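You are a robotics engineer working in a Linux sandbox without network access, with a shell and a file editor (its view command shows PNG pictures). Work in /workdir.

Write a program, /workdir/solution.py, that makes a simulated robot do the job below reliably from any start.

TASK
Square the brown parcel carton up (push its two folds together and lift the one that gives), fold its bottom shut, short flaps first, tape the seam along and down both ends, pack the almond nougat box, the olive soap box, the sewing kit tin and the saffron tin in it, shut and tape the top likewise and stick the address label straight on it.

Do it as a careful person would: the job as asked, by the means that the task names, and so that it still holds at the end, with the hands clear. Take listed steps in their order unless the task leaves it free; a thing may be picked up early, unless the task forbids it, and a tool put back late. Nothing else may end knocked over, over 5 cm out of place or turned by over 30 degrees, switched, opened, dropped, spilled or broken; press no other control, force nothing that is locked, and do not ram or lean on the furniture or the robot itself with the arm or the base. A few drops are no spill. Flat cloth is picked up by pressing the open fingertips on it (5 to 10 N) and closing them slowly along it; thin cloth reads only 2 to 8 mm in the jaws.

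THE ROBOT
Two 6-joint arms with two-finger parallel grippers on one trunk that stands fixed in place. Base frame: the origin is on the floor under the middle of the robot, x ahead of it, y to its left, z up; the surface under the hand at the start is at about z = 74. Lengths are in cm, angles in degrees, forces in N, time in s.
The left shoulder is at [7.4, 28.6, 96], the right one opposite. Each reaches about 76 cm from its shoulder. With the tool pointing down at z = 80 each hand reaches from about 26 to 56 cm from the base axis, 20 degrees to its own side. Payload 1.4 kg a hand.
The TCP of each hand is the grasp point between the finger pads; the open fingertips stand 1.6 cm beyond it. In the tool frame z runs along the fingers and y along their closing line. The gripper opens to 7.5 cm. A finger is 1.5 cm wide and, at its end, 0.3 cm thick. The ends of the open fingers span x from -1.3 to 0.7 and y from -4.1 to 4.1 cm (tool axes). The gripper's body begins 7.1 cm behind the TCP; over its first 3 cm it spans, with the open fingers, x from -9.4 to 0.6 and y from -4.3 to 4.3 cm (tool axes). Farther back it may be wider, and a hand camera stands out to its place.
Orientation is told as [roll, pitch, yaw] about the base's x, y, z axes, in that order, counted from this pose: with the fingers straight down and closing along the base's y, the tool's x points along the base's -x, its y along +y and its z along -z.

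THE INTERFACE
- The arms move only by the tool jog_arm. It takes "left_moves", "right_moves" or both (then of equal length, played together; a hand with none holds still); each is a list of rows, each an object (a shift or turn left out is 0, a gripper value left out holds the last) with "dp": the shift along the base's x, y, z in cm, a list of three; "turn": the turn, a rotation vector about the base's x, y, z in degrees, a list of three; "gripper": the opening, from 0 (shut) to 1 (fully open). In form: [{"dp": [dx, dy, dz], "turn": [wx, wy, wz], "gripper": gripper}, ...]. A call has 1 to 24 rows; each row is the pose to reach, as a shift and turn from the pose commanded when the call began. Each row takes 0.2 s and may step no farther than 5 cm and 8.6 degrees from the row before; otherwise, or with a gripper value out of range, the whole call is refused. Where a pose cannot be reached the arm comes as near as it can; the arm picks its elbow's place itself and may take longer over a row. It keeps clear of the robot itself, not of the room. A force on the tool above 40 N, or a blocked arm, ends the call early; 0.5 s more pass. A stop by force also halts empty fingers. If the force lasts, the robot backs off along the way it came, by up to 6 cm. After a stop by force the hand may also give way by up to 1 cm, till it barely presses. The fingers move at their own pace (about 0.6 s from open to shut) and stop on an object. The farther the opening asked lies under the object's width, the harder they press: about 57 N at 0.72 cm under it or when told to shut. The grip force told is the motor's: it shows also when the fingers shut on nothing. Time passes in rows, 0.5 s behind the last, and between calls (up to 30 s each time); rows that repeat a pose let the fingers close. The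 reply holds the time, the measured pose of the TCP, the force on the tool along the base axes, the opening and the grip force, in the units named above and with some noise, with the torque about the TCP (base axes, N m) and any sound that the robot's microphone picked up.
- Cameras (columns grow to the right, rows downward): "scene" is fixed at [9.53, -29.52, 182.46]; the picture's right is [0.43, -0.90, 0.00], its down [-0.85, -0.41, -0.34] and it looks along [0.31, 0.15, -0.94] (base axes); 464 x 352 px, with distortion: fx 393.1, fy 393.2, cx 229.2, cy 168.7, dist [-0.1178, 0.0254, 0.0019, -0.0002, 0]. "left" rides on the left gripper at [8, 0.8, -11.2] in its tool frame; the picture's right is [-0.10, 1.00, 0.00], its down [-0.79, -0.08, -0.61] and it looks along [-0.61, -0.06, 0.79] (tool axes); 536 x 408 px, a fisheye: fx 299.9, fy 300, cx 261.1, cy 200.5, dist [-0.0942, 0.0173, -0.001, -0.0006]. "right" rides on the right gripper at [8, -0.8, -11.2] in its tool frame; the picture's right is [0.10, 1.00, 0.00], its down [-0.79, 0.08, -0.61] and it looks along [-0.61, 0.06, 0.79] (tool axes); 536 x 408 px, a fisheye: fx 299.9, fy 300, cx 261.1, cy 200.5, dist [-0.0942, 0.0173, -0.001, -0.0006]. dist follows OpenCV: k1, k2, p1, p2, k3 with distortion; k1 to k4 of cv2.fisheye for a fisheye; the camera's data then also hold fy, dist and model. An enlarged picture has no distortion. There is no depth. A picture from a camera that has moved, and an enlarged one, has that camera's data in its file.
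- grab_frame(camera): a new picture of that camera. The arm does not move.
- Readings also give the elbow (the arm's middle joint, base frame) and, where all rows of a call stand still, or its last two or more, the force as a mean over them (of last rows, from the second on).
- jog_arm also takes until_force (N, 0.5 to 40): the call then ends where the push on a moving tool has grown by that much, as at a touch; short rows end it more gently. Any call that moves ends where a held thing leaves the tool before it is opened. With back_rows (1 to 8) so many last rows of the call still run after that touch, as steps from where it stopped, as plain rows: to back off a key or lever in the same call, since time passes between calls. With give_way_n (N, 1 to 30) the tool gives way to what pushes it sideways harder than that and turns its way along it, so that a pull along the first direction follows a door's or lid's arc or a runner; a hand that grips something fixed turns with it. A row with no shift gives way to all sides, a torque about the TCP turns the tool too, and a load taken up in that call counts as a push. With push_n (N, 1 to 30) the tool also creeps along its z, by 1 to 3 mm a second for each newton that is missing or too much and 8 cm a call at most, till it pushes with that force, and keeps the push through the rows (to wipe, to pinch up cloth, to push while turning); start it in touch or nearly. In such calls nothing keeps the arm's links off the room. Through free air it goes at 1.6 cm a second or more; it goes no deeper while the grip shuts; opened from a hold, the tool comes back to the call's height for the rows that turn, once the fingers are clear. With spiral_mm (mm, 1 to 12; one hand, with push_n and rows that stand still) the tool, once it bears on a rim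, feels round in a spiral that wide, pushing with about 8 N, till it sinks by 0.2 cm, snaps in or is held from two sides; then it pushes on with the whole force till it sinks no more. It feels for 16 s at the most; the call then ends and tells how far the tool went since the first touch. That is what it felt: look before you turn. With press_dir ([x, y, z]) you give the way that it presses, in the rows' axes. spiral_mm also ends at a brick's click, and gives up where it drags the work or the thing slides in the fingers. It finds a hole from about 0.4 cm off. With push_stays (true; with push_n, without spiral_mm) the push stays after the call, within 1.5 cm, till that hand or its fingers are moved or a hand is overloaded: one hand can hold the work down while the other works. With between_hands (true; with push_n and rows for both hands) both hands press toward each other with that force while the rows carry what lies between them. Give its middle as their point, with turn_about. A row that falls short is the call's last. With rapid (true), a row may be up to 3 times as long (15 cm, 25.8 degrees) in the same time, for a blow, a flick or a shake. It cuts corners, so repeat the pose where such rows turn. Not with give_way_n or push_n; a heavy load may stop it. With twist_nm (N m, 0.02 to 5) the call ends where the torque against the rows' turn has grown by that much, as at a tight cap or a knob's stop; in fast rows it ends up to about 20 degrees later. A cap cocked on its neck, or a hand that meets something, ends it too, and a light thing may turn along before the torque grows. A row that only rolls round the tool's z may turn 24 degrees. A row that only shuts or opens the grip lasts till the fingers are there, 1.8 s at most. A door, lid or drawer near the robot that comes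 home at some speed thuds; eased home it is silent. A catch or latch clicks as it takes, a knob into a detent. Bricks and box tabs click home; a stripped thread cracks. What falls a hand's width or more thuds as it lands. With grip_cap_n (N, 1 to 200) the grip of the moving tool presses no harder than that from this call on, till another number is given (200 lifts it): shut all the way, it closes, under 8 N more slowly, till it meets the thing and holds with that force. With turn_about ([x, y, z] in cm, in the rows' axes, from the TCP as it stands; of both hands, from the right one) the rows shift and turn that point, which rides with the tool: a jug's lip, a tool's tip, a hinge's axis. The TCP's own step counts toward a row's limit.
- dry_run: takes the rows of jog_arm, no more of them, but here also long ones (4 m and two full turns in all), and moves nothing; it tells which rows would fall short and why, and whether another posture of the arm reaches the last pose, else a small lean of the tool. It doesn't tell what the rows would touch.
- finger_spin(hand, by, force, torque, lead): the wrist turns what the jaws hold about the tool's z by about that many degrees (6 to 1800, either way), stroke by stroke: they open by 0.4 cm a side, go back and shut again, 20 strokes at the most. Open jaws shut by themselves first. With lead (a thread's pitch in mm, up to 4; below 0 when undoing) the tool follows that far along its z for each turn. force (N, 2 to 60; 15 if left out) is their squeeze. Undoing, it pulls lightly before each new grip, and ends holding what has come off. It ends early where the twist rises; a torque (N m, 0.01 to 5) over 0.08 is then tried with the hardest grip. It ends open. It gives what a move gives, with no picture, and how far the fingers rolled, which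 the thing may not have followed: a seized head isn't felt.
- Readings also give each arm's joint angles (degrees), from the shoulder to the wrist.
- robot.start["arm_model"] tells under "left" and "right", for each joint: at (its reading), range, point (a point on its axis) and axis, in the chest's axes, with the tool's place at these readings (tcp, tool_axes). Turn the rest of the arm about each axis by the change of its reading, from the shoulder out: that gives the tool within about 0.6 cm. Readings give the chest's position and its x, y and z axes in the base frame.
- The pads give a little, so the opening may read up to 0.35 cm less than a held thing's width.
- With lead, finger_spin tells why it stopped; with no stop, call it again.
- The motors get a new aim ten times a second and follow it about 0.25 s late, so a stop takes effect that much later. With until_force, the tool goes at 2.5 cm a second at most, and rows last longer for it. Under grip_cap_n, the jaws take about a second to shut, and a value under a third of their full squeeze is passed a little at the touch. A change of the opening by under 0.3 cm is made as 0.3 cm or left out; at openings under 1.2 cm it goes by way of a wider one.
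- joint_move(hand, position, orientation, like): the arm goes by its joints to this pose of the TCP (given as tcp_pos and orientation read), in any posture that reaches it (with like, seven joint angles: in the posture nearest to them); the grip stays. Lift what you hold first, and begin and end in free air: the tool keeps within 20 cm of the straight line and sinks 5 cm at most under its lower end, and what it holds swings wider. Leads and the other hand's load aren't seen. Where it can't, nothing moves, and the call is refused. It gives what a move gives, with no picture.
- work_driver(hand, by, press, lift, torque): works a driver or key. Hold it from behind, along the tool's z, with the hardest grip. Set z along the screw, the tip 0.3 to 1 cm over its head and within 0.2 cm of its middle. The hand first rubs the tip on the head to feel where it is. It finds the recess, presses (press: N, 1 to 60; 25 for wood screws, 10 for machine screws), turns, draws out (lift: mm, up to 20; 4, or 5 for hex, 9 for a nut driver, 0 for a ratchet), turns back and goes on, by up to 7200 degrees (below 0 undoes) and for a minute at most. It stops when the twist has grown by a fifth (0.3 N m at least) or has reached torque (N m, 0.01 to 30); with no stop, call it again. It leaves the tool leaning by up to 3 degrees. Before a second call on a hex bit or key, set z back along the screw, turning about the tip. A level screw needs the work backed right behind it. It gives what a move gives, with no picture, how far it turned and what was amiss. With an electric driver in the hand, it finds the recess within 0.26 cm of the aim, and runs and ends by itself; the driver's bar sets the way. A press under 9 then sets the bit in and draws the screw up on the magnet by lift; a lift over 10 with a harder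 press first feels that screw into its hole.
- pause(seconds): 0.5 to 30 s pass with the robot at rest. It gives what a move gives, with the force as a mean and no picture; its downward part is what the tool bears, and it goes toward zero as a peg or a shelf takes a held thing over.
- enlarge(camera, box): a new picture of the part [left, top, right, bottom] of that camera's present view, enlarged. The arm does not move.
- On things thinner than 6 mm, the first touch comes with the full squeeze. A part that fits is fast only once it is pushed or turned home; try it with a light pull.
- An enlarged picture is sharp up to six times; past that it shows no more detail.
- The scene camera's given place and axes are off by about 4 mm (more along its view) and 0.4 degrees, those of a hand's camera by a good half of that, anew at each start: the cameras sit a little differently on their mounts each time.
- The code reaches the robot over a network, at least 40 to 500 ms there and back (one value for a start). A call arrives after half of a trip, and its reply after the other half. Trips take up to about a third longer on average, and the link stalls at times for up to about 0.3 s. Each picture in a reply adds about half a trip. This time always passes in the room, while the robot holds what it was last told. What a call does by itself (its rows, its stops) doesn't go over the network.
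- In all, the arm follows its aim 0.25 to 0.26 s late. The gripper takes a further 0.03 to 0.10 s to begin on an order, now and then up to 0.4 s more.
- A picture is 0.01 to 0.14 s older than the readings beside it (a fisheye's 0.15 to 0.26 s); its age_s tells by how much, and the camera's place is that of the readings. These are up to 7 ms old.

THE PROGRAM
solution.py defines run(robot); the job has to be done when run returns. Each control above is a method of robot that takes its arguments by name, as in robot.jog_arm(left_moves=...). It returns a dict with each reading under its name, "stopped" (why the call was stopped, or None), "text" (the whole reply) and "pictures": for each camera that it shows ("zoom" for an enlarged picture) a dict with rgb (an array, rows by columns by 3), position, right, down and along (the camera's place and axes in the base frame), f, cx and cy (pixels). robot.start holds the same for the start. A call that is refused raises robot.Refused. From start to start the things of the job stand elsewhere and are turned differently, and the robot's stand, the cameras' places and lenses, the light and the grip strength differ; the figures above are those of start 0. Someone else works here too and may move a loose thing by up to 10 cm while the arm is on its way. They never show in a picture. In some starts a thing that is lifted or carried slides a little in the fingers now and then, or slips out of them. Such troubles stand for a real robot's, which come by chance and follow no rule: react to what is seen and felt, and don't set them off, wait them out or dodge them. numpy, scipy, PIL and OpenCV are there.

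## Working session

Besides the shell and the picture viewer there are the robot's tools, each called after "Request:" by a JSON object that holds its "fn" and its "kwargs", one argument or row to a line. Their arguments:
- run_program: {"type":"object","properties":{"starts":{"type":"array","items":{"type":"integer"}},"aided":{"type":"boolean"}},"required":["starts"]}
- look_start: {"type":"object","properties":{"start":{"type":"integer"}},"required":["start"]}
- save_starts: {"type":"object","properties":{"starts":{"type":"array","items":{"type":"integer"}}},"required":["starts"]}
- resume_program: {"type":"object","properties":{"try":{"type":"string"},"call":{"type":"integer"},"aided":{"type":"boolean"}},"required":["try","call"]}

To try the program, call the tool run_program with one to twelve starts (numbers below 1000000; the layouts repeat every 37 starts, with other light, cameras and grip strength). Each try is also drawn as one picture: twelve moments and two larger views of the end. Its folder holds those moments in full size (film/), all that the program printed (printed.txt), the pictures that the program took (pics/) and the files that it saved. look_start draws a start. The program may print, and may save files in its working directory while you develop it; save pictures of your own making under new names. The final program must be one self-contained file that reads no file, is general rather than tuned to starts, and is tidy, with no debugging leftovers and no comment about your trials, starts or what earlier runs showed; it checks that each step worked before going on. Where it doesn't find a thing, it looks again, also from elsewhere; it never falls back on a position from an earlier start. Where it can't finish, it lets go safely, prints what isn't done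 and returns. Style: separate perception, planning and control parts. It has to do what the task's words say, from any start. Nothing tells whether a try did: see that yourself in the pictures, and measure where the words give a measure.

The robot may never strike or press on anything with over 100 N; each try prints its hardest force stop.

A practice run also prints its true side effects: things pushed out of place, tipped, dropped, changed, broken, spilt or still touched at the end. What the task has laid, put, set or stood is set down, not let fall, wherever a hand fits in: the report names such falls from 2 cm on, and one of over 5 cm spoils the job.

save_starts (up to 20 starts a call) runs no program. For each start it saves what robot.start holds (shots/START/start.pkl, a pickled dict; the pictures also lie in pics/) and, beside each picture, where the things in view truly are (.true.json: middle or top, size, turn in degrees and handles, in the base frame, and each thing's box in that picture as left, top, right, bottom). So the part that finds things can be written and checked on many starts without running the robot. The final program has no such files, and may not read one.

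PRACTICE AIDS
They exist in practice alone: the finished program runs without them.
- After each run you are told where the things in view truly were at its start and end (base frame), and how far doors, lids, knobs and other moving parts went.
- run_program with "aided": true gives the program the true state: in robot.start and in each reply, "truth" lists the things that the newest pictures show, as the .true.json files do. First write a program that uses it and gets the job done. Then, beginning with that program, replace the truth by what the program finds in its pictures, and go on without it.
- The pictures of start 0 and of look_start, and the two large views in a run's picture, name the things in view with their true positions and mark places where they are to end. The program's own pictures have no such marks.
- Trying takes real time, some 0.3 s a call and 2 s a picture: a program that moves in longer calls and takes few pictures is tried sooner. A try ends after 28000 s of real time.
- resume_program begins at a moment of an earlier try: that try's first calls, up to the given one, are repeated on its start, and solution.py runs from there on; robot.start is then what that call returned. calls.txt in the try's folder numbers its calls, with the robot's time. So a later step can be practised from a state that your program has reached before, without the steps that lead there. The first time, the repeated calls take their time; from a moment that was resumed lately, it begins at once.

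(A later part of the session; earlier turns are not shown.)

```bash
cd /workdir/src; cat plan.py
```

```text
# ======================================================================================
# Planning: the robot is a set of balls (x, y, z, radius), the room a set of blocks
# ======================================================================================

FINGER_END = np.array([(x, y, 1.6) for x in (-1.3, 0.7) for y in (-0.3, 0.3)])
FINGER = ((1.6, -1.3, 0.2), (0.0, -1.8, 0.6), (-1.5, -2.5, 1.2), (-3.5, -4.5, 1.8), (-5.5, -7.3, 2.4))  # z, x, thickness
HAND_BODY = np.array(
    [(x, y, -8.6, 1.5) for x in (-7.9, -4.4, -0.9) for y in (-2.8, 0, 2.8)]
    + [(x, y, -7.2, 0.1) for x in (-9.3, -7, -4.4, -2, 0.5) for y in (-4.2, 4.2)]
    + [(-9.3, y, -7.2, 0.1) for y in (-2, 0, 2)]
    + [(-4.4, 0, -12.5, 3.7), (-4.4, 0, -16.6, 3.7), (1, 0, -12, 1.7), (4, 0, -12, 1.7), (8, 0, -11.7, 2.6)])
UPPER_ARM_BODY = np.array([(0, 0, z, 4.2) for z in (0, 7, 14, 20, 26.4)])
FOREARM_BODY = np.array([(x, 0, 6, 3.7) for x in (3, 7, 11, 15, 20, 24.5)])


def block(T, size):
    return T, np.asarray(size, float) / 2


def span(low, high):
    return block(pose((vec(*low) + vec(*high)) / 2), vec(*high) - vec(*low))


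def placed(T, balls):
    return np.column_stack([apply(T, balls[:, :3]), balls[:, 3]])


def finger_balls(opening, tips):
    return np.array([(x, side * (opening / 2 + thick), z, 0.1) for z, back, thick in FINGER[0 if tips else 2:]
                     for x in (0.6, back / 2, back) for side in (-1, 1)])


class Body:
    """One arm with its hand at some opening, and whatever it holds (balls in the tool frame)."""

    def __init__(self, hand, opening=0.0, held=None, tips=True):
        self.hand = hand
        self.tool = np.vstack([finger_balls(opening, tips), HAND_BODY] + ([] if held is None else [held]))

    def at_joints(self, q):
        _, shoulder, elbow, _, _, tcp = arm_frames(self.hand, q)
        return np.vstack([placed(tcp, self.tool), placed(elbow, FOREARM_BODY), placed(shoulder, UPPER_ARM_BODY)])

    def at(self, T):
        return self.at_joints(joints_for(self.hand, T)[0])


class Obstacles:
    """Blocks, and the balls of the other arm, to keep clear of."""

    def __init__(self, blocks, balls=None):
        self.middles = np.array([T[:3, 3] for T, _ in blocks])
        self.axes = np.array([T[:3, :3] for T, _ in blocks])
        self.halves = np.array([half for _, half in blocks])
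        self.balls = balls

    def gap(self, balls):
        d = np.abs((balls[None, :, :3] - self.middles[:, None]) @ self.axes) - self.halves[:, None]
        least = (np.linalg.norm(np.maximum(d, 0), axis=2) + np.minimum(d.max(axis=2), 0) - balls[:, 3]).min()
        return least if self.balls is None else min(least, arms_gap(balls, self.balls))


def arms_gap(A, B):
    return (cdist(A[:, :3], B[:, :3]) - A[:, 3:] - B[:, 3]).min() - 1.0


def margin(body, stroke, enough=-99.0):
    """The least room (cm) that a stroke of (pose, obstacles) leaves to them and to the arm's limits."""
    solved = [joints_for(body.hand, T) for T, _ in stroke]
    least = min(spare for _, spare in solved) / 4
    for (q, _), (_, obstacles) in zip(solved, stroke):
        if least < enough:
            break
        least = min(least, obstacles.gap(body.at_joints(q)))
    return least


def best_of(body, options, stroke, ample=1.5):
    """Of (cost, choice) options the choice whose stroke leaves most room for the least cost, and that room."""
    score, found = -99.0, (None, -99.0)
    for cost, choice in sorted(options, key=lambda option: option[0]):
        if ample - cost <= score:
            break
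        room = margin(body, stroke(choice), score + cost)
        if min(room, ample) - cost > score:
            score, found = min(room, ample) - cost, (choice, room)
    return found


def touching(point, R, push):
    """TCP pose with the foremost corner of the shut fingertips, along push, at this point."""
    ahead = FINGER_END @ (R.T @ np.asarray(push, float))
    weight = np.exp(6 * (ahead - ahead.max()) / np.linalg.norm(push))
    return pose(np.asarray(point, float) - R @ (weight @ FINGER_END / weight.sum()), R)


def tip_at(point, R):
    return pose(np.asarray(point, float) - R @ FINGER_END.mean(axis=0), R)


def pushing(hand, point, R, push, force):
    """Command that has the shut fingertips push along push with this force at this point."""
    return pressing(hand, touching(point, R, push), force * unit(push), point)


def joint_line(qa, qb, every):
    n = max(1, math.ceil(np.abs((qb - qa) * vec(1.6, 1.5, 1.2, 1, 1, 0.8)).max() / every))
    return [qa + (qb - qa) * k / n for k in range(1, n + 1)]


def rest_pose(hand):
    """Folded up, where the arm hides little of the table."""
    return pose((24, 29, 108), down(0, 30)) if hand == "left" else pose((18, -50, 106), down(-55, 30))


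def route(body, A, B, obstacles):
    """Joint way points from A to B through free air, and the room by which the way falls short."""
    hand = body.hand
    poses = [A, B]
    for T in (A, B):
        back = T @ pose((0, 0, -7))
        poses += [back, shifted(T, 6 * EZ), shifted(T, 13 * EZ), shifted(back, 10 * EZ), shifted(T, 22 * EZ)]
    side = -MIRROR[hand]
    poses += [rest_pose(hand)] + [pose((x, side * y, z), down(side * (y - 30), lean))
                                  for x, y, z, lean in ((36, 28, 100, 10), (38, 26, 112, 55), (42, 8, 112, 55))]
    solved = [joints_for(hand, T) for T in poses]
    nodes = [np.clip(q, JOINT_LOW, JOINT_HIGH) for k, (q, spare) in enumerate(solved) if k < 2 or spare > 1]
    ends = [(T[:3, 3], obstacles.gap(body.at_joints(q))) for T, q in zip((A, B), nodes)]

    def lack(qa, qb):
        worst = 0.0
        for q in joint_line(qa, qb, 4.0):
            tcp = arm_frames(hand, q)[-1][:3, 3]
            wanted = min([2.5] + [gap - 0.4 + 0.12 * np.linalg.norm(tcp - p) for p, gap in ends])
            worst = max(worst, wanted - obstacles.gap(body.at_joints(q)))
        return worst

    lacks = {}
    costs = np.array([[np.abs(qa - qb).max() + 0.3 * np.abs(qa - qb).sum() + 5 for qb in nodes] for qa in nodes])
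    while True:
        before = dijkstra(costs, indices=0, return_predecessors=True)[1]
        way = [1]
        while way[0] != 0:
            way.insert(0, before[way[0]])
        edges = list(zip(way, way[1:]))
        unknown = [edge for edge in edges if edge not in lacks]
        if not unknown:
            return [nodes[k] for k in way], max(lacks[edge] for edge in edges)
        for i, j in unknown:
            lacks[i, j] = lacks[j, i] = lack(nodes[i], nodes[j])
            costs[i, j] = costs[j, i] = costs[i, j] + 400 * lacks[i, j] + 1000 * (lacks[i, j] > 1)


# --------------------------------------------------------------------------------------
# The things of the job
# --------------------------------------------------------------------------------------

LONG, SHORT, WALL, FLAP, CARD = 24.35, 17.35, 10.1, 8.5, 0.35
SIDES = {"left": (EY, LONG), "right": (-EY, LONG), "far": (EX, SHORT), "near": (-EX, SHORT)}


class Carton:
    """The squared carton. Its frame lies amid the walls, y along the long ones, z along the tube.

    upper and lower hold how far the flaps at its +z and -z ends are folded in (90: shut)."""

    def __init__(self, T, upper=0.0, lower=0.0):
        self.T = T
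        self.upper, self.lower = dict.fromkeys(SIDES, upper), dict.fromkeys(SIDES, lower)

    @property
    def yaw(self):
        return yaw_of(self.T[:3, 1]) - 90

    def moved(self, T):
        other = Carton(T)
        other.upper, other.lower = dict(self.upper), dict(self.lower)
        return other

    def shut(self):
        other = self.moved(self.T)
        other.upper = dict.fromkeys(SIDES, 90)
        return other

    def outward(self, side):
        return self.T[:3, :3] @ SIDES[side][0]

    def flap_frame(self, side, angle, end=1):
        """Frame on a flap's crease: z along the flap, x out of its outer face."""
        out, across = SIDES[side]
        x, z = out * cosd(angle) + end * EZ * sind(angle), end * EZ * cosd(angle) - out * sind(angle)
        lift = CARD * (side in ("near", "far"))
        return self.T @ pose(out * across / 2 + end * EZ * (WALL / 2 + lift), np.column_stack([x, np.cross(z, x), z]))

    def blocks(self, without=()):
        found = []
        for side, (out, across) in SIDES.items():
            width = LONG + SHORT - across
            wall = self.flap_frame(side, 0)
            found.append(block(pose(apply(self.T, out * across / 2), wall[:3, :3]), (CARD, width, WALL)))
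            for end, angles in ((1, self.upper), (-1, self.lower)):
                if end < 0 or side not in without:
                    middle = self.flap_frame(side, angles[side], end) @ pose((0, 0, FLAP / 2))
                    found.append(block(middle, (CARD, width, FLAP)))
        return found


def carton_pose(x, y, yaw, tilt=90.0, legs=FLAP):
    """The carton on the table: lying with its +z end to the robot (tilt 0), standing (90), or between."""
    below = WALL / 2 + legs
    height = (SHORT + CARD) / 2 * abs(cosd(tilt)) + below * sind(tilt)
    return pose((x, y, TABLE + height), rot(EZ, yaw) @ rot(EY, tilt - 90))


class Room:
    """What is known to stand around: lists of blocks by name, and the carton."""

    def __init__(self):
        self.things = {"table": [span((17, -120, 60), (120, 80, TABLE))],
                       "trunk": [span((-20, -52, 60), (15.5, 52, 85)), span((-20, -5, 60), (-1, 5, 170))],
                       "wall": [span((-40, 42, 60), (120, 90, 170))]}
        self.carton = None

    def blocks(self, without=()):
        found = [b for name, blocks in self.things.items() if name not in without for b in blocks]
        if self.carton is not None and "carton" not in without:
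            found += self.carton.blocks(without)
        return found

    def around(self, carton, without=(), balls=None):
        """Obstacles with the carton at another place."""
        return Obstacles(self.blocks(("carton", *without)) + carton.blocks(without), balls)
```

```bash
cd /workdir/src; cat strokes.py skills.py pack.py
```

```text
# --------------------------------------------------------------------------------------
# Strokes
# --------------------------------------------------------------------------------------

def tool_options(yaw=0.0, lean=10.0, side=0.0):
    """Tool orientations as (cost, rotation); the nearer to the one named, the cheaper."""
    return [(abs(dy) / 120 + abs(dl) / 80 + abs(ds) / 80, down(yaw + dy, lean + dl, side + ds))
            for dy in (0, -15, 15, -30, 30, -50, 50, -75, 75) for dl in (0, -15, 15, 30, 45)
            for ds in (0, -10, 10, -25, 25, -45, 45) if abs(side + ds) <= 65 and lean + dl <= 80]


def glide(carton, start, end, legs, count):
    """The carton between two (x, y, yaw, tilt) placings, always just on the table."""
    return [carton.moved(carton_pose(*(vec(*start) + s * (vec(*end) - vec(*start))), legs))
            for s in np.linspace(0, 1, count)]


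def flap_hold(carton, slant, along, flip, tip=0.0, off=0.0):
    """TCP pose at the far upper flap; the hand may slant along the flap and tip outward from it."""
    R = rot(EY, tip) @ tool_axes(-cosd(slant) * EZ - sind(slant) * EY, flip * EX)
    return carton.flap_frame("far", 0) @ pose((0, along, FLAP - 2.3 - max(tip, 0) / 30 + off), R)


def plan_carry(room, cartons):
    """The hand, and its poses before, at and after these placings of the carton, with which it holds the far flap."""
    obstacles = [room.around(carton) for carton in cartons]
    tilts = [math.degrees(math.acos(carton.T[2, 2].clip(-1, 1))) for carton in cartons]

    def poses(grip, first, last):
        tips = [max(first - tilts[0] + tilt, 0) + last * max(1 - tilt / 30, 0) for tilt in tilts]
        return ([flap_hold(cartons[0], *grip, tips[0], 5.0)] + [flap_hold(c, *grip, tip) for c, tip in zip(cartons, tips)]
                + [flap_hold(cartons[-1], *grip, last, 6.0)])

    around = [obstacles[0], *obstacles, obstacles[-1]]
    options = [(abs(slant) / 150 + abs(along) / 12 + first / 150 - last / 40, ((slant, along, flip), first, last))
               for slant in range(-60, 61, 10) for along in (0, 3, -3) for flip in (1, -1)
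               for first in ((12, 24, 36) if tilts[0] > 45 else (0,)) for last in (0, -12)]
    plans = [(best_of(Body(hand, 6.0), options, lambda choice: list(zip(poses(*choice), around)), 1.4), hand) for hand in HANDS]
    (choice, spare), hand = max(plans, key=lambda plan: min(plan[0][1], 1.4))
    print('carry', hand, choice, spare)
    return hand, poses(*choice), spare


def crease_force(side, angle, rest=-5.0):
    """The force at a flap's tip that bends it to this angle, if left alone it stands at rest."""
    torque = np.interp(angle, (12, 90), (2.1, 2.45)) * (LONG + SHORT - SIDES[side][1])
    return torque * np.clip((angle - rest) / (17 if rest < 10 else 28), 0, 1) / np.interp(angle, (50, 100), (7.2, 6.3))


def creasing(carton, hand, side, style, angle, force=0.0, low=False):
    """Command to press on a flap at this angle, near its tip or low. The style turns, skews and leans the hand."""
    turn, skew, first, shut = style
    inward, frame = -carton.outward(side), carton.flap_frame(side, angle)
    lean = np.interp(angle, (0, 90, 150), (first, shut, min(shut, 12)))
    R = rot(np.cross(inward, EZ), lean) @ rot(inward, skew) @ down(yaw_of(inward) + turn)
    point = apply(frame, (CARD / 2, 0, 4.0 if low else np.interp(angle, (50, 100), (7.2, 6.3))))
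    return pressing(hand, touching(point, R, -frame[:3, 0]), -force * frame[:3, 0] + 0.3 * (0 < angle < 80) * frame[:3, 2], point)


def plan_creasing(room, sides, last):
    """A style for each hand with which the two fold their flaps, and the room that leaves."""
    carton = room.carton
    stations = [(-40, False), (5, True), (15, False)] + [(angle, False) for angle in np.linspace(50, last, 4)]
    blocks = [room.blocks(sides.values() if angle > 0 else ()) for angle, _ in stations]
    styles = [(turn, skew, first, shut) for turn in range(-180, 180, 20) for skew in (0, -12, 12, -25, 25, -40, 40)
              for first, shut in ((45, 35), (35, 35), (22, 35), (22, 15), (22, 0))]

    def cost(hand, style):
        flank = apply(inv(carton.flap_frame(sides[hand], 5)) @ creasing(carton, hand, sides[hand], style, 5, 0, True),
                      finger_balls(0, False)[:, :3])
        rubs = np.maximum(0.3 - flank[flank[:, 2] < FLAP + 1, 0], 0).max(initial=0)
        return abs(style[0]) / 400 + abs(style[1]) / 90 + (45 - style[2]) / 120 + (35 - style[3]) / 150 + 2 * rubs

    options, plans = {hand: [(cost(hand, style), style) for style in styles] for hand in HANDS}, []
    for order in (HANDS, HANDS[::-1]):
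        chosen, least, balls = {}, 99.0, [None] * len(stations)
        for hand in order:
            def poses(style, share):
                return [creasing(carton, hand, sides[hand], style, angle, share * crease_force(sides[hand], angle), low)
                        for angle, low in stations]

            body, around = Body(hand, tips=False), [Obstacles(*pair) for pair in zip(blocks, balls)]
            chosen[hand], spare = best_of(body, options[hand], lambda style: list(zip(poses(style, 0.25), around)))
            least, balls = min(least, spare), [body.at(T) for T in poses(chosen[hand], 1)]
        plans.append((chosen, least))
    return max(plans, key=lambda plan: plan[1])


def together(commands):
    return {hand: [command[hand] for command in commands] for hand in commands[0]}


def carry(arms, start, end, legs):
    room = arms.room
    cartons = glide(room.carton, start, end, legs, 10 if start[3] < 45 else 5)
    hand, (before, *way, after), spare = plan_carry(room, cartons)
    arms.travel({hand: before, other(hand): rest_pose(other(hand))}, grip={hand: 6.0})
    arms.move({hand: [way[0]]}, step=1.5)
    lifted = [arms.bearing(hand, shifted(T, 0.8 * EZ), [(1.2 * EZ, carton.T[:3, 3])]) for T, carton in zip(way, cartons)]
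    risen = 0
    if start[3] < 45:
        risen = 3
        arms.grip(hand, 0, 4, hold=6)
        arms.move({hand: lifted[1:risen + 1]}, step=1.2, turn=4.0)
    arms.grip(hand, 0, 35, hold=5)
    if arms.opening(hand) < .15: raise Failure('missed')
    arms.move({hand: lifted[risen:]}, step=2.0, turn=4.0)
    arms.move({hand: [shifted(way[-1], -0.3 * EZ)]}, step=0.6)
    room.carton = cartons[-1]
    arms.grip(hand, 3.5)
    arms.move({hand: [after]}); crep(arms, 'stands')


def lay_down(arms, start, end):
    room = arms.room
    spot = vec(-5.5, 0, 0.5)
    first, last = room.carton, room.carton.moved(carton_pose(*end, 0) @ pose(R=rot(EY, 180)))
    turned = lambda hand, R, yaw: rot(EZ, 0.5 * (yaw - start[2])) @ R
    p0, p1 = apply(first.T, spot), apply(last.T, spot)
    top = TABLE + 21.0
    path = [(p0, start[2]), (np.r_[0.7 * p0[:2] + 0.3 * p1[:2], top], start[2]), (np.r_[p1[:2], top], end[2]), (p1 + 3 * EZ, end[2]), (p1, end[2])]
    def command(hand, R, middle, yaw, force, out=0.0):
        inward = MIRROR[hand] * heading(yaw + 90)
        point = middle - inward * (LONG / 2 + 0.1 + out)
        return pressing(hand, touching(point, turned(hand, R, yaw), inward), force * inward + 0.6 * (force > 0) * EZ, point)
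    axes = {}
    for hand in HANDS:
        A, B = room.around(first), room.around(last)
        def stroke(R):
            return [(command(hand, R, *path[0], 0, 3), A), (command(hand, R, *path[0], 0), A), (command(hand, R, *path[-1], 0), B),
                    (command(hand, R, *path[2], 0), B), (command(hand, R, *path[-1], 0, 3), B)]
        axes[hand], spare = best_of(Body(hand, tips=False), tool_options(start[2] / 2, 10, MIRROR[hand] * 55), stroke, 1.2)
        print(hand, spare, axes[hand][:, 2])
    both = lambda *a: {hand: command(hand, axes[hand], *a) for hand in HANDS}
    arms.travel(both(*path[0], 0, 3), grip=dict.fromkeys(HANDS, 0))
    arms.move(together([both(*path[0], 0), both(*path[0], 15)]), step=1.2, turn=3, grip_cap_n=200); boxrep(arms, 'pinched')
    arms.move(together([both(*p, 15) for p in path[1:3]]), step=1.2, hold=3); boxrep(arms, 'hang')
    arms.move(together([both(*p, 15) for p in path[3:]]), step=1.0); boxrep(arms, 'laid')
    arms.move(together([both(*path[-1], 0), both(*path[-1], 0, 3)]), step=1.2, turn=3); boxrep(arms, 'free')
    room.carton = Carton(carton_pose(*end, 0), 0, 90)


def fold_flaps(arms, sides, last, seconds):
    """Bend two opposite flaps in. Each crease is first broken alone, while the other hand backs the carton up."""
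    carton = arms.room.carton
    styles, spare = plan_creasing(arms.room, sides, last); print('styles', styles, round(spare, 1))
    rests = dict.fromkeys(HANDS, -5)

    def bending(hand, angle):
        return creasing(carton, hand, sides[hand], styles[hand], angle, crease_force(sides[hand], angle, rests[hand]))

    def backed(hand, angle):
        backer = other(hand)
        push = crease_force(sides[hand], angle, rests[hand]) * cosd(angle)
        stands = rests[backer] + 1.5 * push if angle > -20 else -45
        return {hand: bending(hand, angle),
                backer: creasing(carton, backer, sides[backer], styles[backer], stands, push / cosd(stands), angle > -40)}

    arms.travel({hand: bending(hand, -40) for hand in HANDS}, grip=dict.fromkeys(HANDS, 0))
    for hand in HANDS[::-1]:
        arms.move(together([backed(hand, angle) for angle in (-18, -5, 4, 12, 20, 30, 40, 50, 60)]), step=1.2, turn=4.0); crep(arms, 'broken')
        rests[hand] = 30
        arms.move(together([backed(hand, angle) for angle in (45, 30, 20)]), step=1.5, turn=4.0, hold=0)
    arms.move(together([{hand: bending(hand, angle) for hand in HANDS} for angle in range(20, last + 1, 10)]), step=1.2, turn=4.0); crep(arms, 'last')
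    arms.wait(seconds)
    rest = rests["left"] = rests["right"] = last - 50
    back = [{hand: bending(hand, angle) for hand in HANDS} for angle in range(last - 10, rest - 31, -10)]
    arms.move(together(back + [{hand: shifted(T, 3 * EZ) for hand, T in back[-1].items()}]), step=2.5)
    carton.upper.update(dict.fromkeys(sides.values(), rest)); crep(arms, 'let go')


# --------------------------------------------------------------------------------------
# Packing. A good's frame lies in its middle, y along its length
# --------------------------------------------------------------------------------------

GOODS = {"almond nougat box": (5.0, 12.5, 2.6), "olive soap box": (5.4, 8.5, 3.4),
         "sewing kit tin": (5.6, 9.2, 2.4), "saffron tin": (4.6, 6.6, 2.4)}
SLOTS = {"almond nougat box": [(-4.0, y, 0) for y in (0, 1.5)], "olive soap box": [(3.8, -4.4, 0)],
         "sewing kit tin": [(3.8, 5.8, 0)], "saffron tin": [(-3.7, y, 2.6) for y in (0, 1.5)]}


def good_grip(good, size, along, lean, turn=0.0, tilt=0.0):
    """TCP pose at a good, off its middle by along; the hand may be turned against it and tilted sideways."""
    frame = good @ pose((0, 0, 2.0 - size[2] / 2), rot(EZ, 180 * (abs(turn) > 90))) @ pose((0, along, 0))
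    return frame @ pose(R=rot(EZ, wrap(turn, 180)) @ rot(EY, tilt) @ down(90, lean))


def stowing(carton, size, slot, along, lean):
    """TCP poses above, on the way to and at a good's slot; the hand tilts away from the wall beside it."""
    good = carton.T @ pose(vec(*slot) + (size[2] / 2 - WALL / 2 + CARD + 0.6) * EZ)
    T, high = (good_grip(good, size, along, angle, 0, -14 * np.sign(slot[0])) for angle in (lean, max(lean, 10)))
    inward = -0.6 * slot[0] * carton.T[:3, 0]
    return [shifted(high, inward + (21 - slot[2]) * EZ), shifted(high, inward + 14 * EZ), shifted(T, 0.7 * inward + 8 * EZ),
            shifted(T, 3.5 * EZ), T]


def plan_packing(room, name):
    """Poses to fetch a good and to stow it with the same grip, and the room that they leave."""
    size, good = GOODS[name], room.goods[name]
    table = Obstacles(room.blocks((name, "table")))
    inside = Obstacles([block(room.carton.T @ pose((across / 2 + 4.8) * out), 10 * abs(out) + 30 * (1 - abs(out)) - 2.8 * EZ)
                        for out, across in SIDES.values()])
    plans = []
    for along in np.linspace(-1, 1, 5) * min(size[1] / 2 - 1.2, 3):
        (slot, lean), spare = best_of(
            Body("right", size[0] + 0.6), [(abs(lean - 8) / 100, (slot, lean)) for slot in SLOTS[name] for lean in (8, 0, 16, 24, -5, -10)],
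            lambda choice: [(T, inside) for T in stowing(room.carton, size, choice[0], along, choice[1])], 0.8)
        if spare > -1:
            options = [(abs(more) / 40 + abs(tilt) / 25 + abs(wrap(turn, 180)) / 40, (lean + more, turn, tilt))
                       for more in (0, 10, -10, 20, 30) for turn in (0, 180, 25, -25, 155, -155) for tilt in (0, -12, 12)]
            fetching = lambda choice: [shifted(good_grip(good, size, along, *choice), up * EZ) for up in (6.5, 0)]
            choice, free = best_of(Body("right", 7.5), options, lambda c: [(T, table) for T in fetching(c)], 1.0)
            cost = next(cost for cost, option in options if option == choice)
            plans.append((min(spare, 0.8) + min(free, 1.0) - cost - abs(along) / 12, min(spare, free), fetching(choice),
                          stowing(room.carton, size, slot, along, lean), (along, lean, *choice)))
    return max(plans, key=lambda plan: plan[0])[1:]


def pack(arms, name):
    room, size = arms.room, GOODS[name]
    spare, fetch, stow, info = plan_packing(room, name); print(name, round(spare, 1), np.round(info, 1))
    arms.travel({"right": fetch[0], "left": rest_pose("left")}, grip={"right": min(size[0] + 2, 7.5)})
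    arms.move({"right": [fetch[1]]}, step=1.5, hold=2); arms.show('at', ['right'])
    width = arms.grip("right", 0, 14, hold=5)
    room.things.pop(name)
    arms.held["right"] = placed(inv(fetch[1]) @ room.goods[name], np.array([(0, y, 0, size[0] / 2) for y in (1 - size[1] / 2, 0, size[1] / 2 - 1)]))
    arms.move({"right": [fetch[0]]}, step=1.5)
    arms.travel({"right": stow[0]})
    arms.move({"right": stow[1:] + [shifted(stow[-1], -0.8 * EZ)]}, step=1.5, hold=2); arms.show(f'in {width} {stow[-1][:3, 3]}', ['right'])
    arms.grip("right", width + 1.1)
    arms.held["right"] = None
    arms.move({"right": stow[-2::-1]}, step=2)
```

```bash
cd /workdir/src; cat sq.py tape.py
```

```text
FLAT = 41.2


def carton_balls(corners):
    """Balls along the open ends and the middle of a tube with this cross-section, given as frames."""
    points = [apply(blend(A, B, s), (x, 0, 0)) for A, B in zip(corners, corners[1:]) for s in np.linspace(0, 1, 6)
              for x in np.linspace(-13.5, 13.5, 7)]
    return np.column_stack([points, np.zeros(len(points))])


def opened(left, angle):
    """The right fold of a carton that lies with its left fold here and is opened by this angle."""
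    return left + vec(0, -24 - 17 * cosd(angle), 17 * sind(angle) + 0.5)


def reaching(hand, point, yaw=0.0, side=0.0, least=6.0):
    """Fingers as nearly down as the arm allows with its fingertips at this point."""
    leans = np.arange(least, 60, 2.0)
    spares = [min(reach(hand, tip_at(point, down(yaw, lean, side))), 9.0) for lean in leans]
    return down(yaw, leans[np.argmax(spares)], side)


def squeezing(left, right, force, yaw=0.0, leans=(0, 0), down_forces=(2, 0)):
    """Commands that push the folds at these points together."""
    way, commands = unit(right - left), {}
    for hand, fold, lean, bearing in zip(HANDS, (left, right), leans, down_forces):
        point = fold + 0.4 * MIRROR[hand] * way
        T = tip_at(point, reaching(hand, point, yaw, MIRROR[hand] * lean))
        commands[hand] = pressing(hand, T, -MIRROR[hand] * force * way - bearing * EZ, point)
    return commands


def unfolding(left, angle, force):
    """Commands that follow the carton as it opens; the right hand ends by pressing its corner over."""
    right = opened(left, angle)
    way = unit(right - left)
    behind = left + 0.4 * EY + np.interp(angle, (35, 50), (0, 1.3)) * EZ
    R = reaching("right", right, 0, np.interp(angle, (28, 50, 100, 150), (-8, 3, -35, -35)), 8 + min(angle, 100) / 10)
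    return {"left": pressing("left", tip_at(behind, reaching("left", behind, 0, -np.interp(angle, (40, 100), (29, 48)))),
                             force * way - np.interp(angle, (30, 40), (1.5, 0)) * EZ, behind),
            "right": pressing("right", pose(right - R @ vec(-0.3, 0.6, 0), R),
                              -force * way - np.interp(angle, (80, 100), (0, 3)) * EZ, right)}


def squaring_places(room):
    """Where the left fold lies while the carton is popped open, and while it is pressed over."""
    obstacles = Obstacles(room.blocks(("table", "carton")))

    def rating(x, y, outline):
        balls = carton_balls([pose((x, y + dy, TABLE + z)) for dy, z in outline])
        return min(obstacles.gap(balls), 2.5) - max(room.near + 6 - x, 0)

    xs, ys = np.arange(34.0, 50), np.arange(-12.0, 26)
    over = [(12, 12), (0, 0), (-24, 0), (-34, 12)]
    end = max(itertools.product(xs, ys), key=lambda p: rating(*p, over) - abs(p[0] - 41) / 8 - abs(p[1] - 10) / 15)
    start = max(ys, key=lambda y: rating(end[0], y, [(9, 5), (4, 0), (0, 0), (-24, 0), (-42, 6)]) - abs(y - 18) / 15)
    return vec(end[0], start, TABLE), vec(*end, TABLE)


def foldrep(a, tag=''):
    a.look('scene'); T = a.truth(); w = T.get('back wall') or {}; c = T.get('inside', {})
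    print(f'[{a.n}]', tag, w.get('now'), 'fold', w.get('pivot'), c.get('yaw'), 'tips', *[np.round(a.fingertip(h), 1) for h in HANDS], 'side', *[round(math.degrees(math.asin(a.at(h)[1, 2]))) for h in HANDS], 'F', *[np.round(a.force(h)) for h in HANDS])


def pop(arms, flat, place):
    """Push the folds together, lift the right one and push on till the carton gives. Returns that force."""
    yaw = yaw_of(flat[:3, 0])
    across, obstacles = heading(yaw - 90), Obstacles(arms.room.blocks(("table", "carton")))

    def beside(offset, z):
        left = apply(flat, (offset, FLAT / 2 + 1.1, z))
        return squeezing(left, left + (FLAT + 2.2) * across, 0, yaw, down_forces=(0, 0))

    offset = max((0, -2, 2, -4, 4), key=lambda d: -abs(d) / 8 + min(1.0, *(
        margin(Body(hand), [(T, obstacles)]) for hand, T in beside(d, 0).items())))
    left, place = apply(flat, (offset, FLAT / 2, 0)), place + offset * EX
    arms.travel(beside(offset, 7), grip=dict.fromkeys(HANDS, 0))
    arms.move(together([beside(offset, -0.7)]), step=1.5)

    def held(share, force, lift, leans):
        turned, at = yaw * (1 - share), left + share * (place - left)
        return squeezing(at, at + FLAT * unit(FLAT * heading(turned - 90) + lift * EZ), force, turned, leans, (2, 2 * (lift == 0)))

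    way = [held(0, 0, 0, (0, 0)), held(0, 9, 0, (0, 0)), held(0, 9, 3, (0, 8)), held(0, 9, 7, (0, 14))]
    arms.move(together(way + [held(share, 9, 7, (29 * share ** 2, 14)) for share in (0.25, 0.5, 0.75, 1)]), step=1.5)
    widest = arms.span() + 0.06 * 9
    for force, lean in ((14, 6), (18, -4), (21, -12), (24, -15), (27, -18), (30, -18), (33, -18)):
        stop = arms.move(together([held(1, force, 7.5, (29, lean))]), step=1.5, turn=4.0)
        width = arms.span() + 0.06 * force
        print(force, round(width - widest, 2), end='; ')
        if stop or arms.span() < 36:
            break
        if width < widest - 0.6:
            return offset
        widest = max(widest, width)
    foldrep(arms)
    raise Failure("the flat carton does not give")


def square_up(arms, flat, seconds):
    start, end = squaring_places(arms.room); print('places', start, end)
    offset = pop(arms, flat, start); wallrep(arms, 'popped')
    start = start + offset * EX; end = end + offset * EX
    forces = [(28, 18), (33, 10), (40, 6), (50, 4)] + [(a, 3 if a < 90 else 1.5) for a in range(55, 101, 5)]
    arms.move(together([unfolding(start + np.clip((a - 50) / 45, 0, 1) * (end - start), a, f) for a, f in forces]), step=2)
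    wallrep(arms, '100')
    off = shifted(arms.aim["left"], (0, 4, 2))
    arms.move({"left": [off, shifted(off, (-2, 5, 8)), pose((34, end[1] + 24, 97), down(0, 0, -20))]}, hold=0)
    arms.move({"right": [unfolding(end, angle, 0)["right"] for angle in range(105, 151, 5)]}, step=2)
    wallrep(arms, 'over')
    arms.wait(seconds)
    back = [unfolding(end, angle, 0)["right"] for angle in range(140, 79, -10)]
    arms.move({"right": back + [shifted(back[-1], (0, -8, 6))]}, step=2)
    wallrep(arms, 'rests')


# --------------------------------------------------------------------------------------
# Taping. The gun's frame has x from the handle to the roller and z along the roller
# --------------------------------------------------------------------------------------

ROLLER, ROLLER_RADIUS, ROLL, GUN_WEIGHT = vec(14.1, -5.1, 0), 1.25, vec(3.7, 0.9, 0), 4.0
GUN_BODY = np.array([(x, -1.7, 0, 1.6) for x in (-14, -11, -8, -5)] + [(9.5, -4, 0, 2.9)]
                    + [(3.7 + 3.4 * cosd(a), 0.9 + 3.4 * sind(a), z, 2.0) for a in range(0, 360, 45) for z in (-0.9, 0.9)])
TOP, END = WALL / 2 + CARD, (LONG + CARD) / 2
UPRIGHT_GRIP = pose((-11.0, -1.7, -1.0), rot(EY, -10))


def seam_station(carton, along, drop=0.0, face=0.0, tilt=0.0, off=0.0):
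    """Gun pose with the roller on the seam's line, and the way in which it presses there.

    The tape runs along the carton's -y; face is -90 on the first wall, 0 on top, 90 on the last wall."""
    ahead = -carton.T[:3, 1]
    normal = cosd(face) * EZ + sind(face) * ahead
    centre = apply(carton.T, (0, -along, TOP - drop)) + (ROLLER_RADIUS + off) * normal
    x, y = -cosd(tilt) * EZ - sind(tilt) * ahead, -cosd(tilt) * ahead + sind(tilt) * EZ
    return pose(centre, np.column_stack([x, y, np.cross(x, y)])) @ pose(-ROLLER), -normal


def rolling(carton, grip, along, drop, face, tilt, force, off=0.0):
    """Command for the left hand, which holds the gun with this grip, to press the roller on the seam's line."""
    gun, push = seam_station(carton, along, drop, face, tilt, off)
    return exerting("left", gun @ grip, [(GUN_WEIGHT * EZ, apply(gun, (2, 0, 0))), (force * push, apply(gun, ROLLER))])


# Stations are (along, drop, face, tilt, force, distance off the surface)
BEFORE_FIRST, BEFORE_LAST = (-END, 5.5, -90, -44, 0, 3), (END, 4.5, 90, 47, 0, 3)
UP_FIRST_WALL = [(-END, 5.5, -90, -44, 5), (-END, 0.5, -90, -44, 5)]
ONTO_TOP = [(-END, -1, -90, -42, 4), (-END, -2.5, -90, -38, 1), (-11.3, 0, 0, -34, 0, 1), (-11.3, 0, 0, -32, 6)]
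FIRST_HALF = [(-3, 0, 0, -22, 6)]
SECOND_HALF = [(4, 0, 0, -2, 6), (END, 0, 0, 20, 6), (END + 3.5, 0, 0, 26, 5)]
DOWN_LAST_WALL = [(END, 4.5, 90, 47, 5), (END, 0.8, 90, 47, 5), (END, 5.5, 90, 47, 5)]
CUT = [(END, 5, 90, 26, 4), (END, 4, 90, 28, 0, 2.5), (END, -9, 90, 15, 0, 2.5)]
FIRST_LEG = [BEFORE_FIRST, UP_FIRST_WALL[0], ONTO_TOP[0], ONTO_TOP[-1], *FIRST_HALF]
LAST_LEG = [*FIRST_HALF, *SECOND_HALF, BEFORE_LAST, *DOWN_LAST_WALL[1:], CUT[-1]]


def seam_hold(carton, along, style, force=0.0, off=0.0):
    """Command for the open right hand to press both long flaps down."""
    turn, lean = style
    R = rot(carton.T[:3, 0], lean) @ down(carton.yaw + 90 + turn)
    point = apply(carton.T, (0, -along, TOP + off))
    return pressing("right", touching(point, R, -EZ), -force * EZ, point)


def edge_hold(carton, along, R, force=0.0, off=0.0):
    """Command for the shut right hand to hold the carton down beside the tape."""
    point = apply(carton.T, (SHORT / 2 - 2, -along, TOP + off))
    return pressing("right", touching(point, R, -EZ), -force * EZ, point)


def plan_taping(room, carton, grip):
    """How the right hand holds the shut carton for the two legs of the tape, and the room that is left."""
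    gun = Body("left", 2.2, placed(inv(grip), GUN_BODY), tips=False)
    blocks, free = room.blocks(("carton",)) + carton.blocks(), Obstacles(room.blocks(("carton",)))
    legs = [[rolling(carton, grip, *station) for station in leg] for leg in (FIRST_LEG, LAST_LEG)]
    stands = [[seam_station(carton, *station[:4], *station[5:])[0] @ grip for station in leg] for leg in (FIRST_LEG, LAST_LEG)]
    spare = margin(gun, [(T, free) for leg in legs + stands for T in leg])
    around = [Obstacles(room.blocks(("carton",)), np.vstack([gun.at(T) for T in a + b])) for a, b in zip(legs, stands)]
    options = [(abs(along - 3) / 8 + abs(lean - 30) / 80 + abs(turn) / 400, (along, (turn, lean)))
               for along in (1, 3, 5, 7) for lean in (0, 15, 30, 45) for turn in (0, 180)]
    seam, first = best_of(Body("right", 7.5), options, lambda c: [
        (seam_hold(carton, *c, force, off), around[0]) for force, off in ((0, 8), (0, 0), (12, 0))])
    options = [(cost + abs(along) / 12, (along, R)) for along in (0, -4, 4, 7) for cost, R in tool_options(20, 20, 35)]
    edge, last = best_of(Body("right"), options, lambda c: [
        (edge_hold(carton, *c, force, off), around[1]) for force, off in ((0, 3), (0, 0), (12, 0))])
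    return seam, edge, (spare, first, last)


def take_gun(arms):
    """Take the gun lightly by the end of its handle, let it swing down as the hand tips up, and clamp it."""
    room = arms.room
    yaw, start = yaw_of(room.gun[:3, 0]), apply(room.gun, (-9.7, -1.7, 0))
    arms.travel({"left": pose(start + 8 * EZ, down(yaw)), "right": rest_pose("right")}, grip={"left": 6})
    arms.move({"left": [pose(start, down(yaw))]}, step=2, hold=2)
    arms.grip("left", 0, 15, hold=5)
    room.things.pop("gun")
    way = [pressing("left", pose((start[0] + share * (54 - start[0]), start[1], z), down(yaw, lean)), force * EZ)
           for share, z, lean, force in ((0, 82, 0, 2), (0.1, 91, 10, 2), (0.3, 99, 30, 3), (0.5, 106, 55, 4), (0.8, 111, 90, 4), (1, 116, 118, 4))]
    arms.move({"left": way[:3]}, step=1.5, turn=4)
    arms.move({"left": way[3:]}, step=1.5, turn=4, hold=3); griprep(arms, 'hangs')
    arms.grip("left", 0, 200, hold=3)
    arms.held["left"], arms.weight["left"] = placed(inv(UPRIGHT_GRIP), GUN_BODY), (GUN_WEIGHT, apply(inv(UPRIGHT_GRIP), (2, 0, 0)))
    return inv(sight_gun(arms, arms.at("left") @ inv(UPRIGHT_GRIP))) @ arms.at("left")


def return_gun(arms, home, grip):
    """Let the gun swing part of the way back in the fingers, stand its nose on the table and lay it down."""
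    yaw, nose = yaw_of(home[:3, 0]), apply(home, (15.3, 0, -2.9))
    handle = apply(home, (grip[0, 3] - 0.5, -1.7, 0))

    def hanging(x, z, lean):
        return pressing("left", pose((x, handle[1], z), down(yaw, lean)), GUN_WEIGHT * EZ)

    def lowering(tilt, lean, force, up=0.0):
        at = apply(turn_about(nose, home[:3, 1], tilt), handle) + up * EZ
        return pressing("left", pose(at, down(yaw, lean)), force * EZ)

    arms.travel({"left": pose((52, handle[1], 114), down(yaw, 105))}); griprep(arms)
    arms.held["left"] = arms.weight["left"] = None
    arms.grip("left", 0, 15, hold=3)
    arms.move({"left": [hanging(48, 108, 60), hanging(45, 106, 28)]}, step=1.5, turn=4, hold=2); griprep(arms, 'back')
    arms.grip("left", 0, 200, hold=3)
    arms.move({"left": [lowering(66, 70, 6, 5), lowering(66, 70, 1)]}, step=1.5, turn=4, hold=2); griprep(arms, 'nose'); print(apply(true_gun(arms, False), (15.3, 0, -2.9)), nose)
    arms.move({"left": [lowering(55, 60, -1), lowering(45, 40, -1)]}, step=1.5, turn=4, grip={"left": 0}, grip_cap_n=18); griprep(arms, '45')
    arms.move({"left": [lowering(tilt, lean, 0) for tilt, lean in ((35, 22), (25, 8), (12, 0), (0, 0))]}, step=1.5, turn=4, hold=2); griprep(arms, '0')
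    arms.grip("left", 6)
    arms.move({"left": [shifted(arms.aim["left"], 9 * EZ)]})
    arms.room.things["gun"] = gun_blocks(home)


def gun_blocks(gun):
    return [block(gun @ pose(middle), size) for middle, size in
            (((-9, -1.7, 0), (13, 3, 3)), (ROLL, (11, 11, 5.8)), ((12, -3.5, 0), (7, 6, 5.8)))]


class Taping:
    """Runs the gun in the left hand along the seam while the right hand holds the carton."""

    def __init__(self, arms, grip):
        self.arms, self.grip, self.aside = arms, grip, 0.0
        self.carton = arms.room.carton

    def roll(self, stations, **options):
        """Go through these stations. Tells whether tape was heard coming off the roll."""
        self.arms.heard = []
        way = [shifted(rolling(self.carton, self.grip, *station), self.aside * self.carton.T[:3, 0]) for station in stations]
        self.arms.move({"left": way}, **{"step": 1.0, "turn": 4.0, "hold": 0, **options})
        heard = list(self.arms.heard); rollrep(self.arms, ' '.join(f'{v:.0f}' for v in stations[-1][:5]))
        return "rip" in heard

    def astray(self):
        """How far the roller is beside the seam, by the arm's readings."""
        return apply(inv(self.carton.T) @ self.arms.at("left") @ inv(self.grip), ROLLER)[0]

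    def sight(self):
        self.grip = inv(sight_gun(self.arms, self.arms.at("left") @ inv(self.grip))) @ self.arms.at("left")

    def line_up(self, station):
        self.roll([station], step=1.5)
        self.sight()
        for attempt in range(3):
            self.roll([station], hold=1)
            if abs(self.astray()) < 0.3:
                break
            self.aside -= self.astray()

    def run(self):
        arms, carton = self.arms, self.carton
        seam, edge, spare = plan_taping(arms.room, carton.shut(), self.grip); print('taping', seam, edge[0], edge[1][:, 2], np.round(spare, 1))
        arms.travel({"right": seam_hold(carton, *seam, 0, 8.5)}, grip={"right": 7.5})
        arms.move({"right": [seam_hold(carton, *seam, force, off) for force, off in ((0, 5), (8, 3.5), (12, 0))]}, step=1.2)
        arms.room.carton = carton.shut()
        arms.travel({"left": seam_station(carton, *BEFORE_FIRST[:4], 5)[0] @ self.grip})
        self.line_up(BEFORE_FIRST)
        self.roll(UP_FIRST_WALL)
        self.roll(ONTO_TOP)
        self.roll(FIRST_HALF)
        arms.move({"right": [seam_hold(carton, *seam, 0, 0), seam_hold(carton, *seam, 0, 3)]}, step=2, hold=0)
        arms.move({"right": [edge_hold(carton, *edge, force, off) for force, off in ((0, 3), (0, 0), (12, 0))]}, step=2, grip={"right": 0})
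        self.sight()
        self.aside -= self.astray()
        self.roll(SECOND_HALF[:1]); self.roll(SECOND_HALF[1:2]); self.roll(SECOND_HALF[2:])
        self.line_up(BEFORE_LAST)
        self.roll(DOWN_LAST_WALL)
        self.roll(CUT, step=2)
        self.roll([(-8, 0, 0, -8, 0, 7)], step=3)
        arms.move({"right": [edge_hold(carton, *edge, 0, 4)]})
        arms.travel({"right": rest_pose("right")})
```

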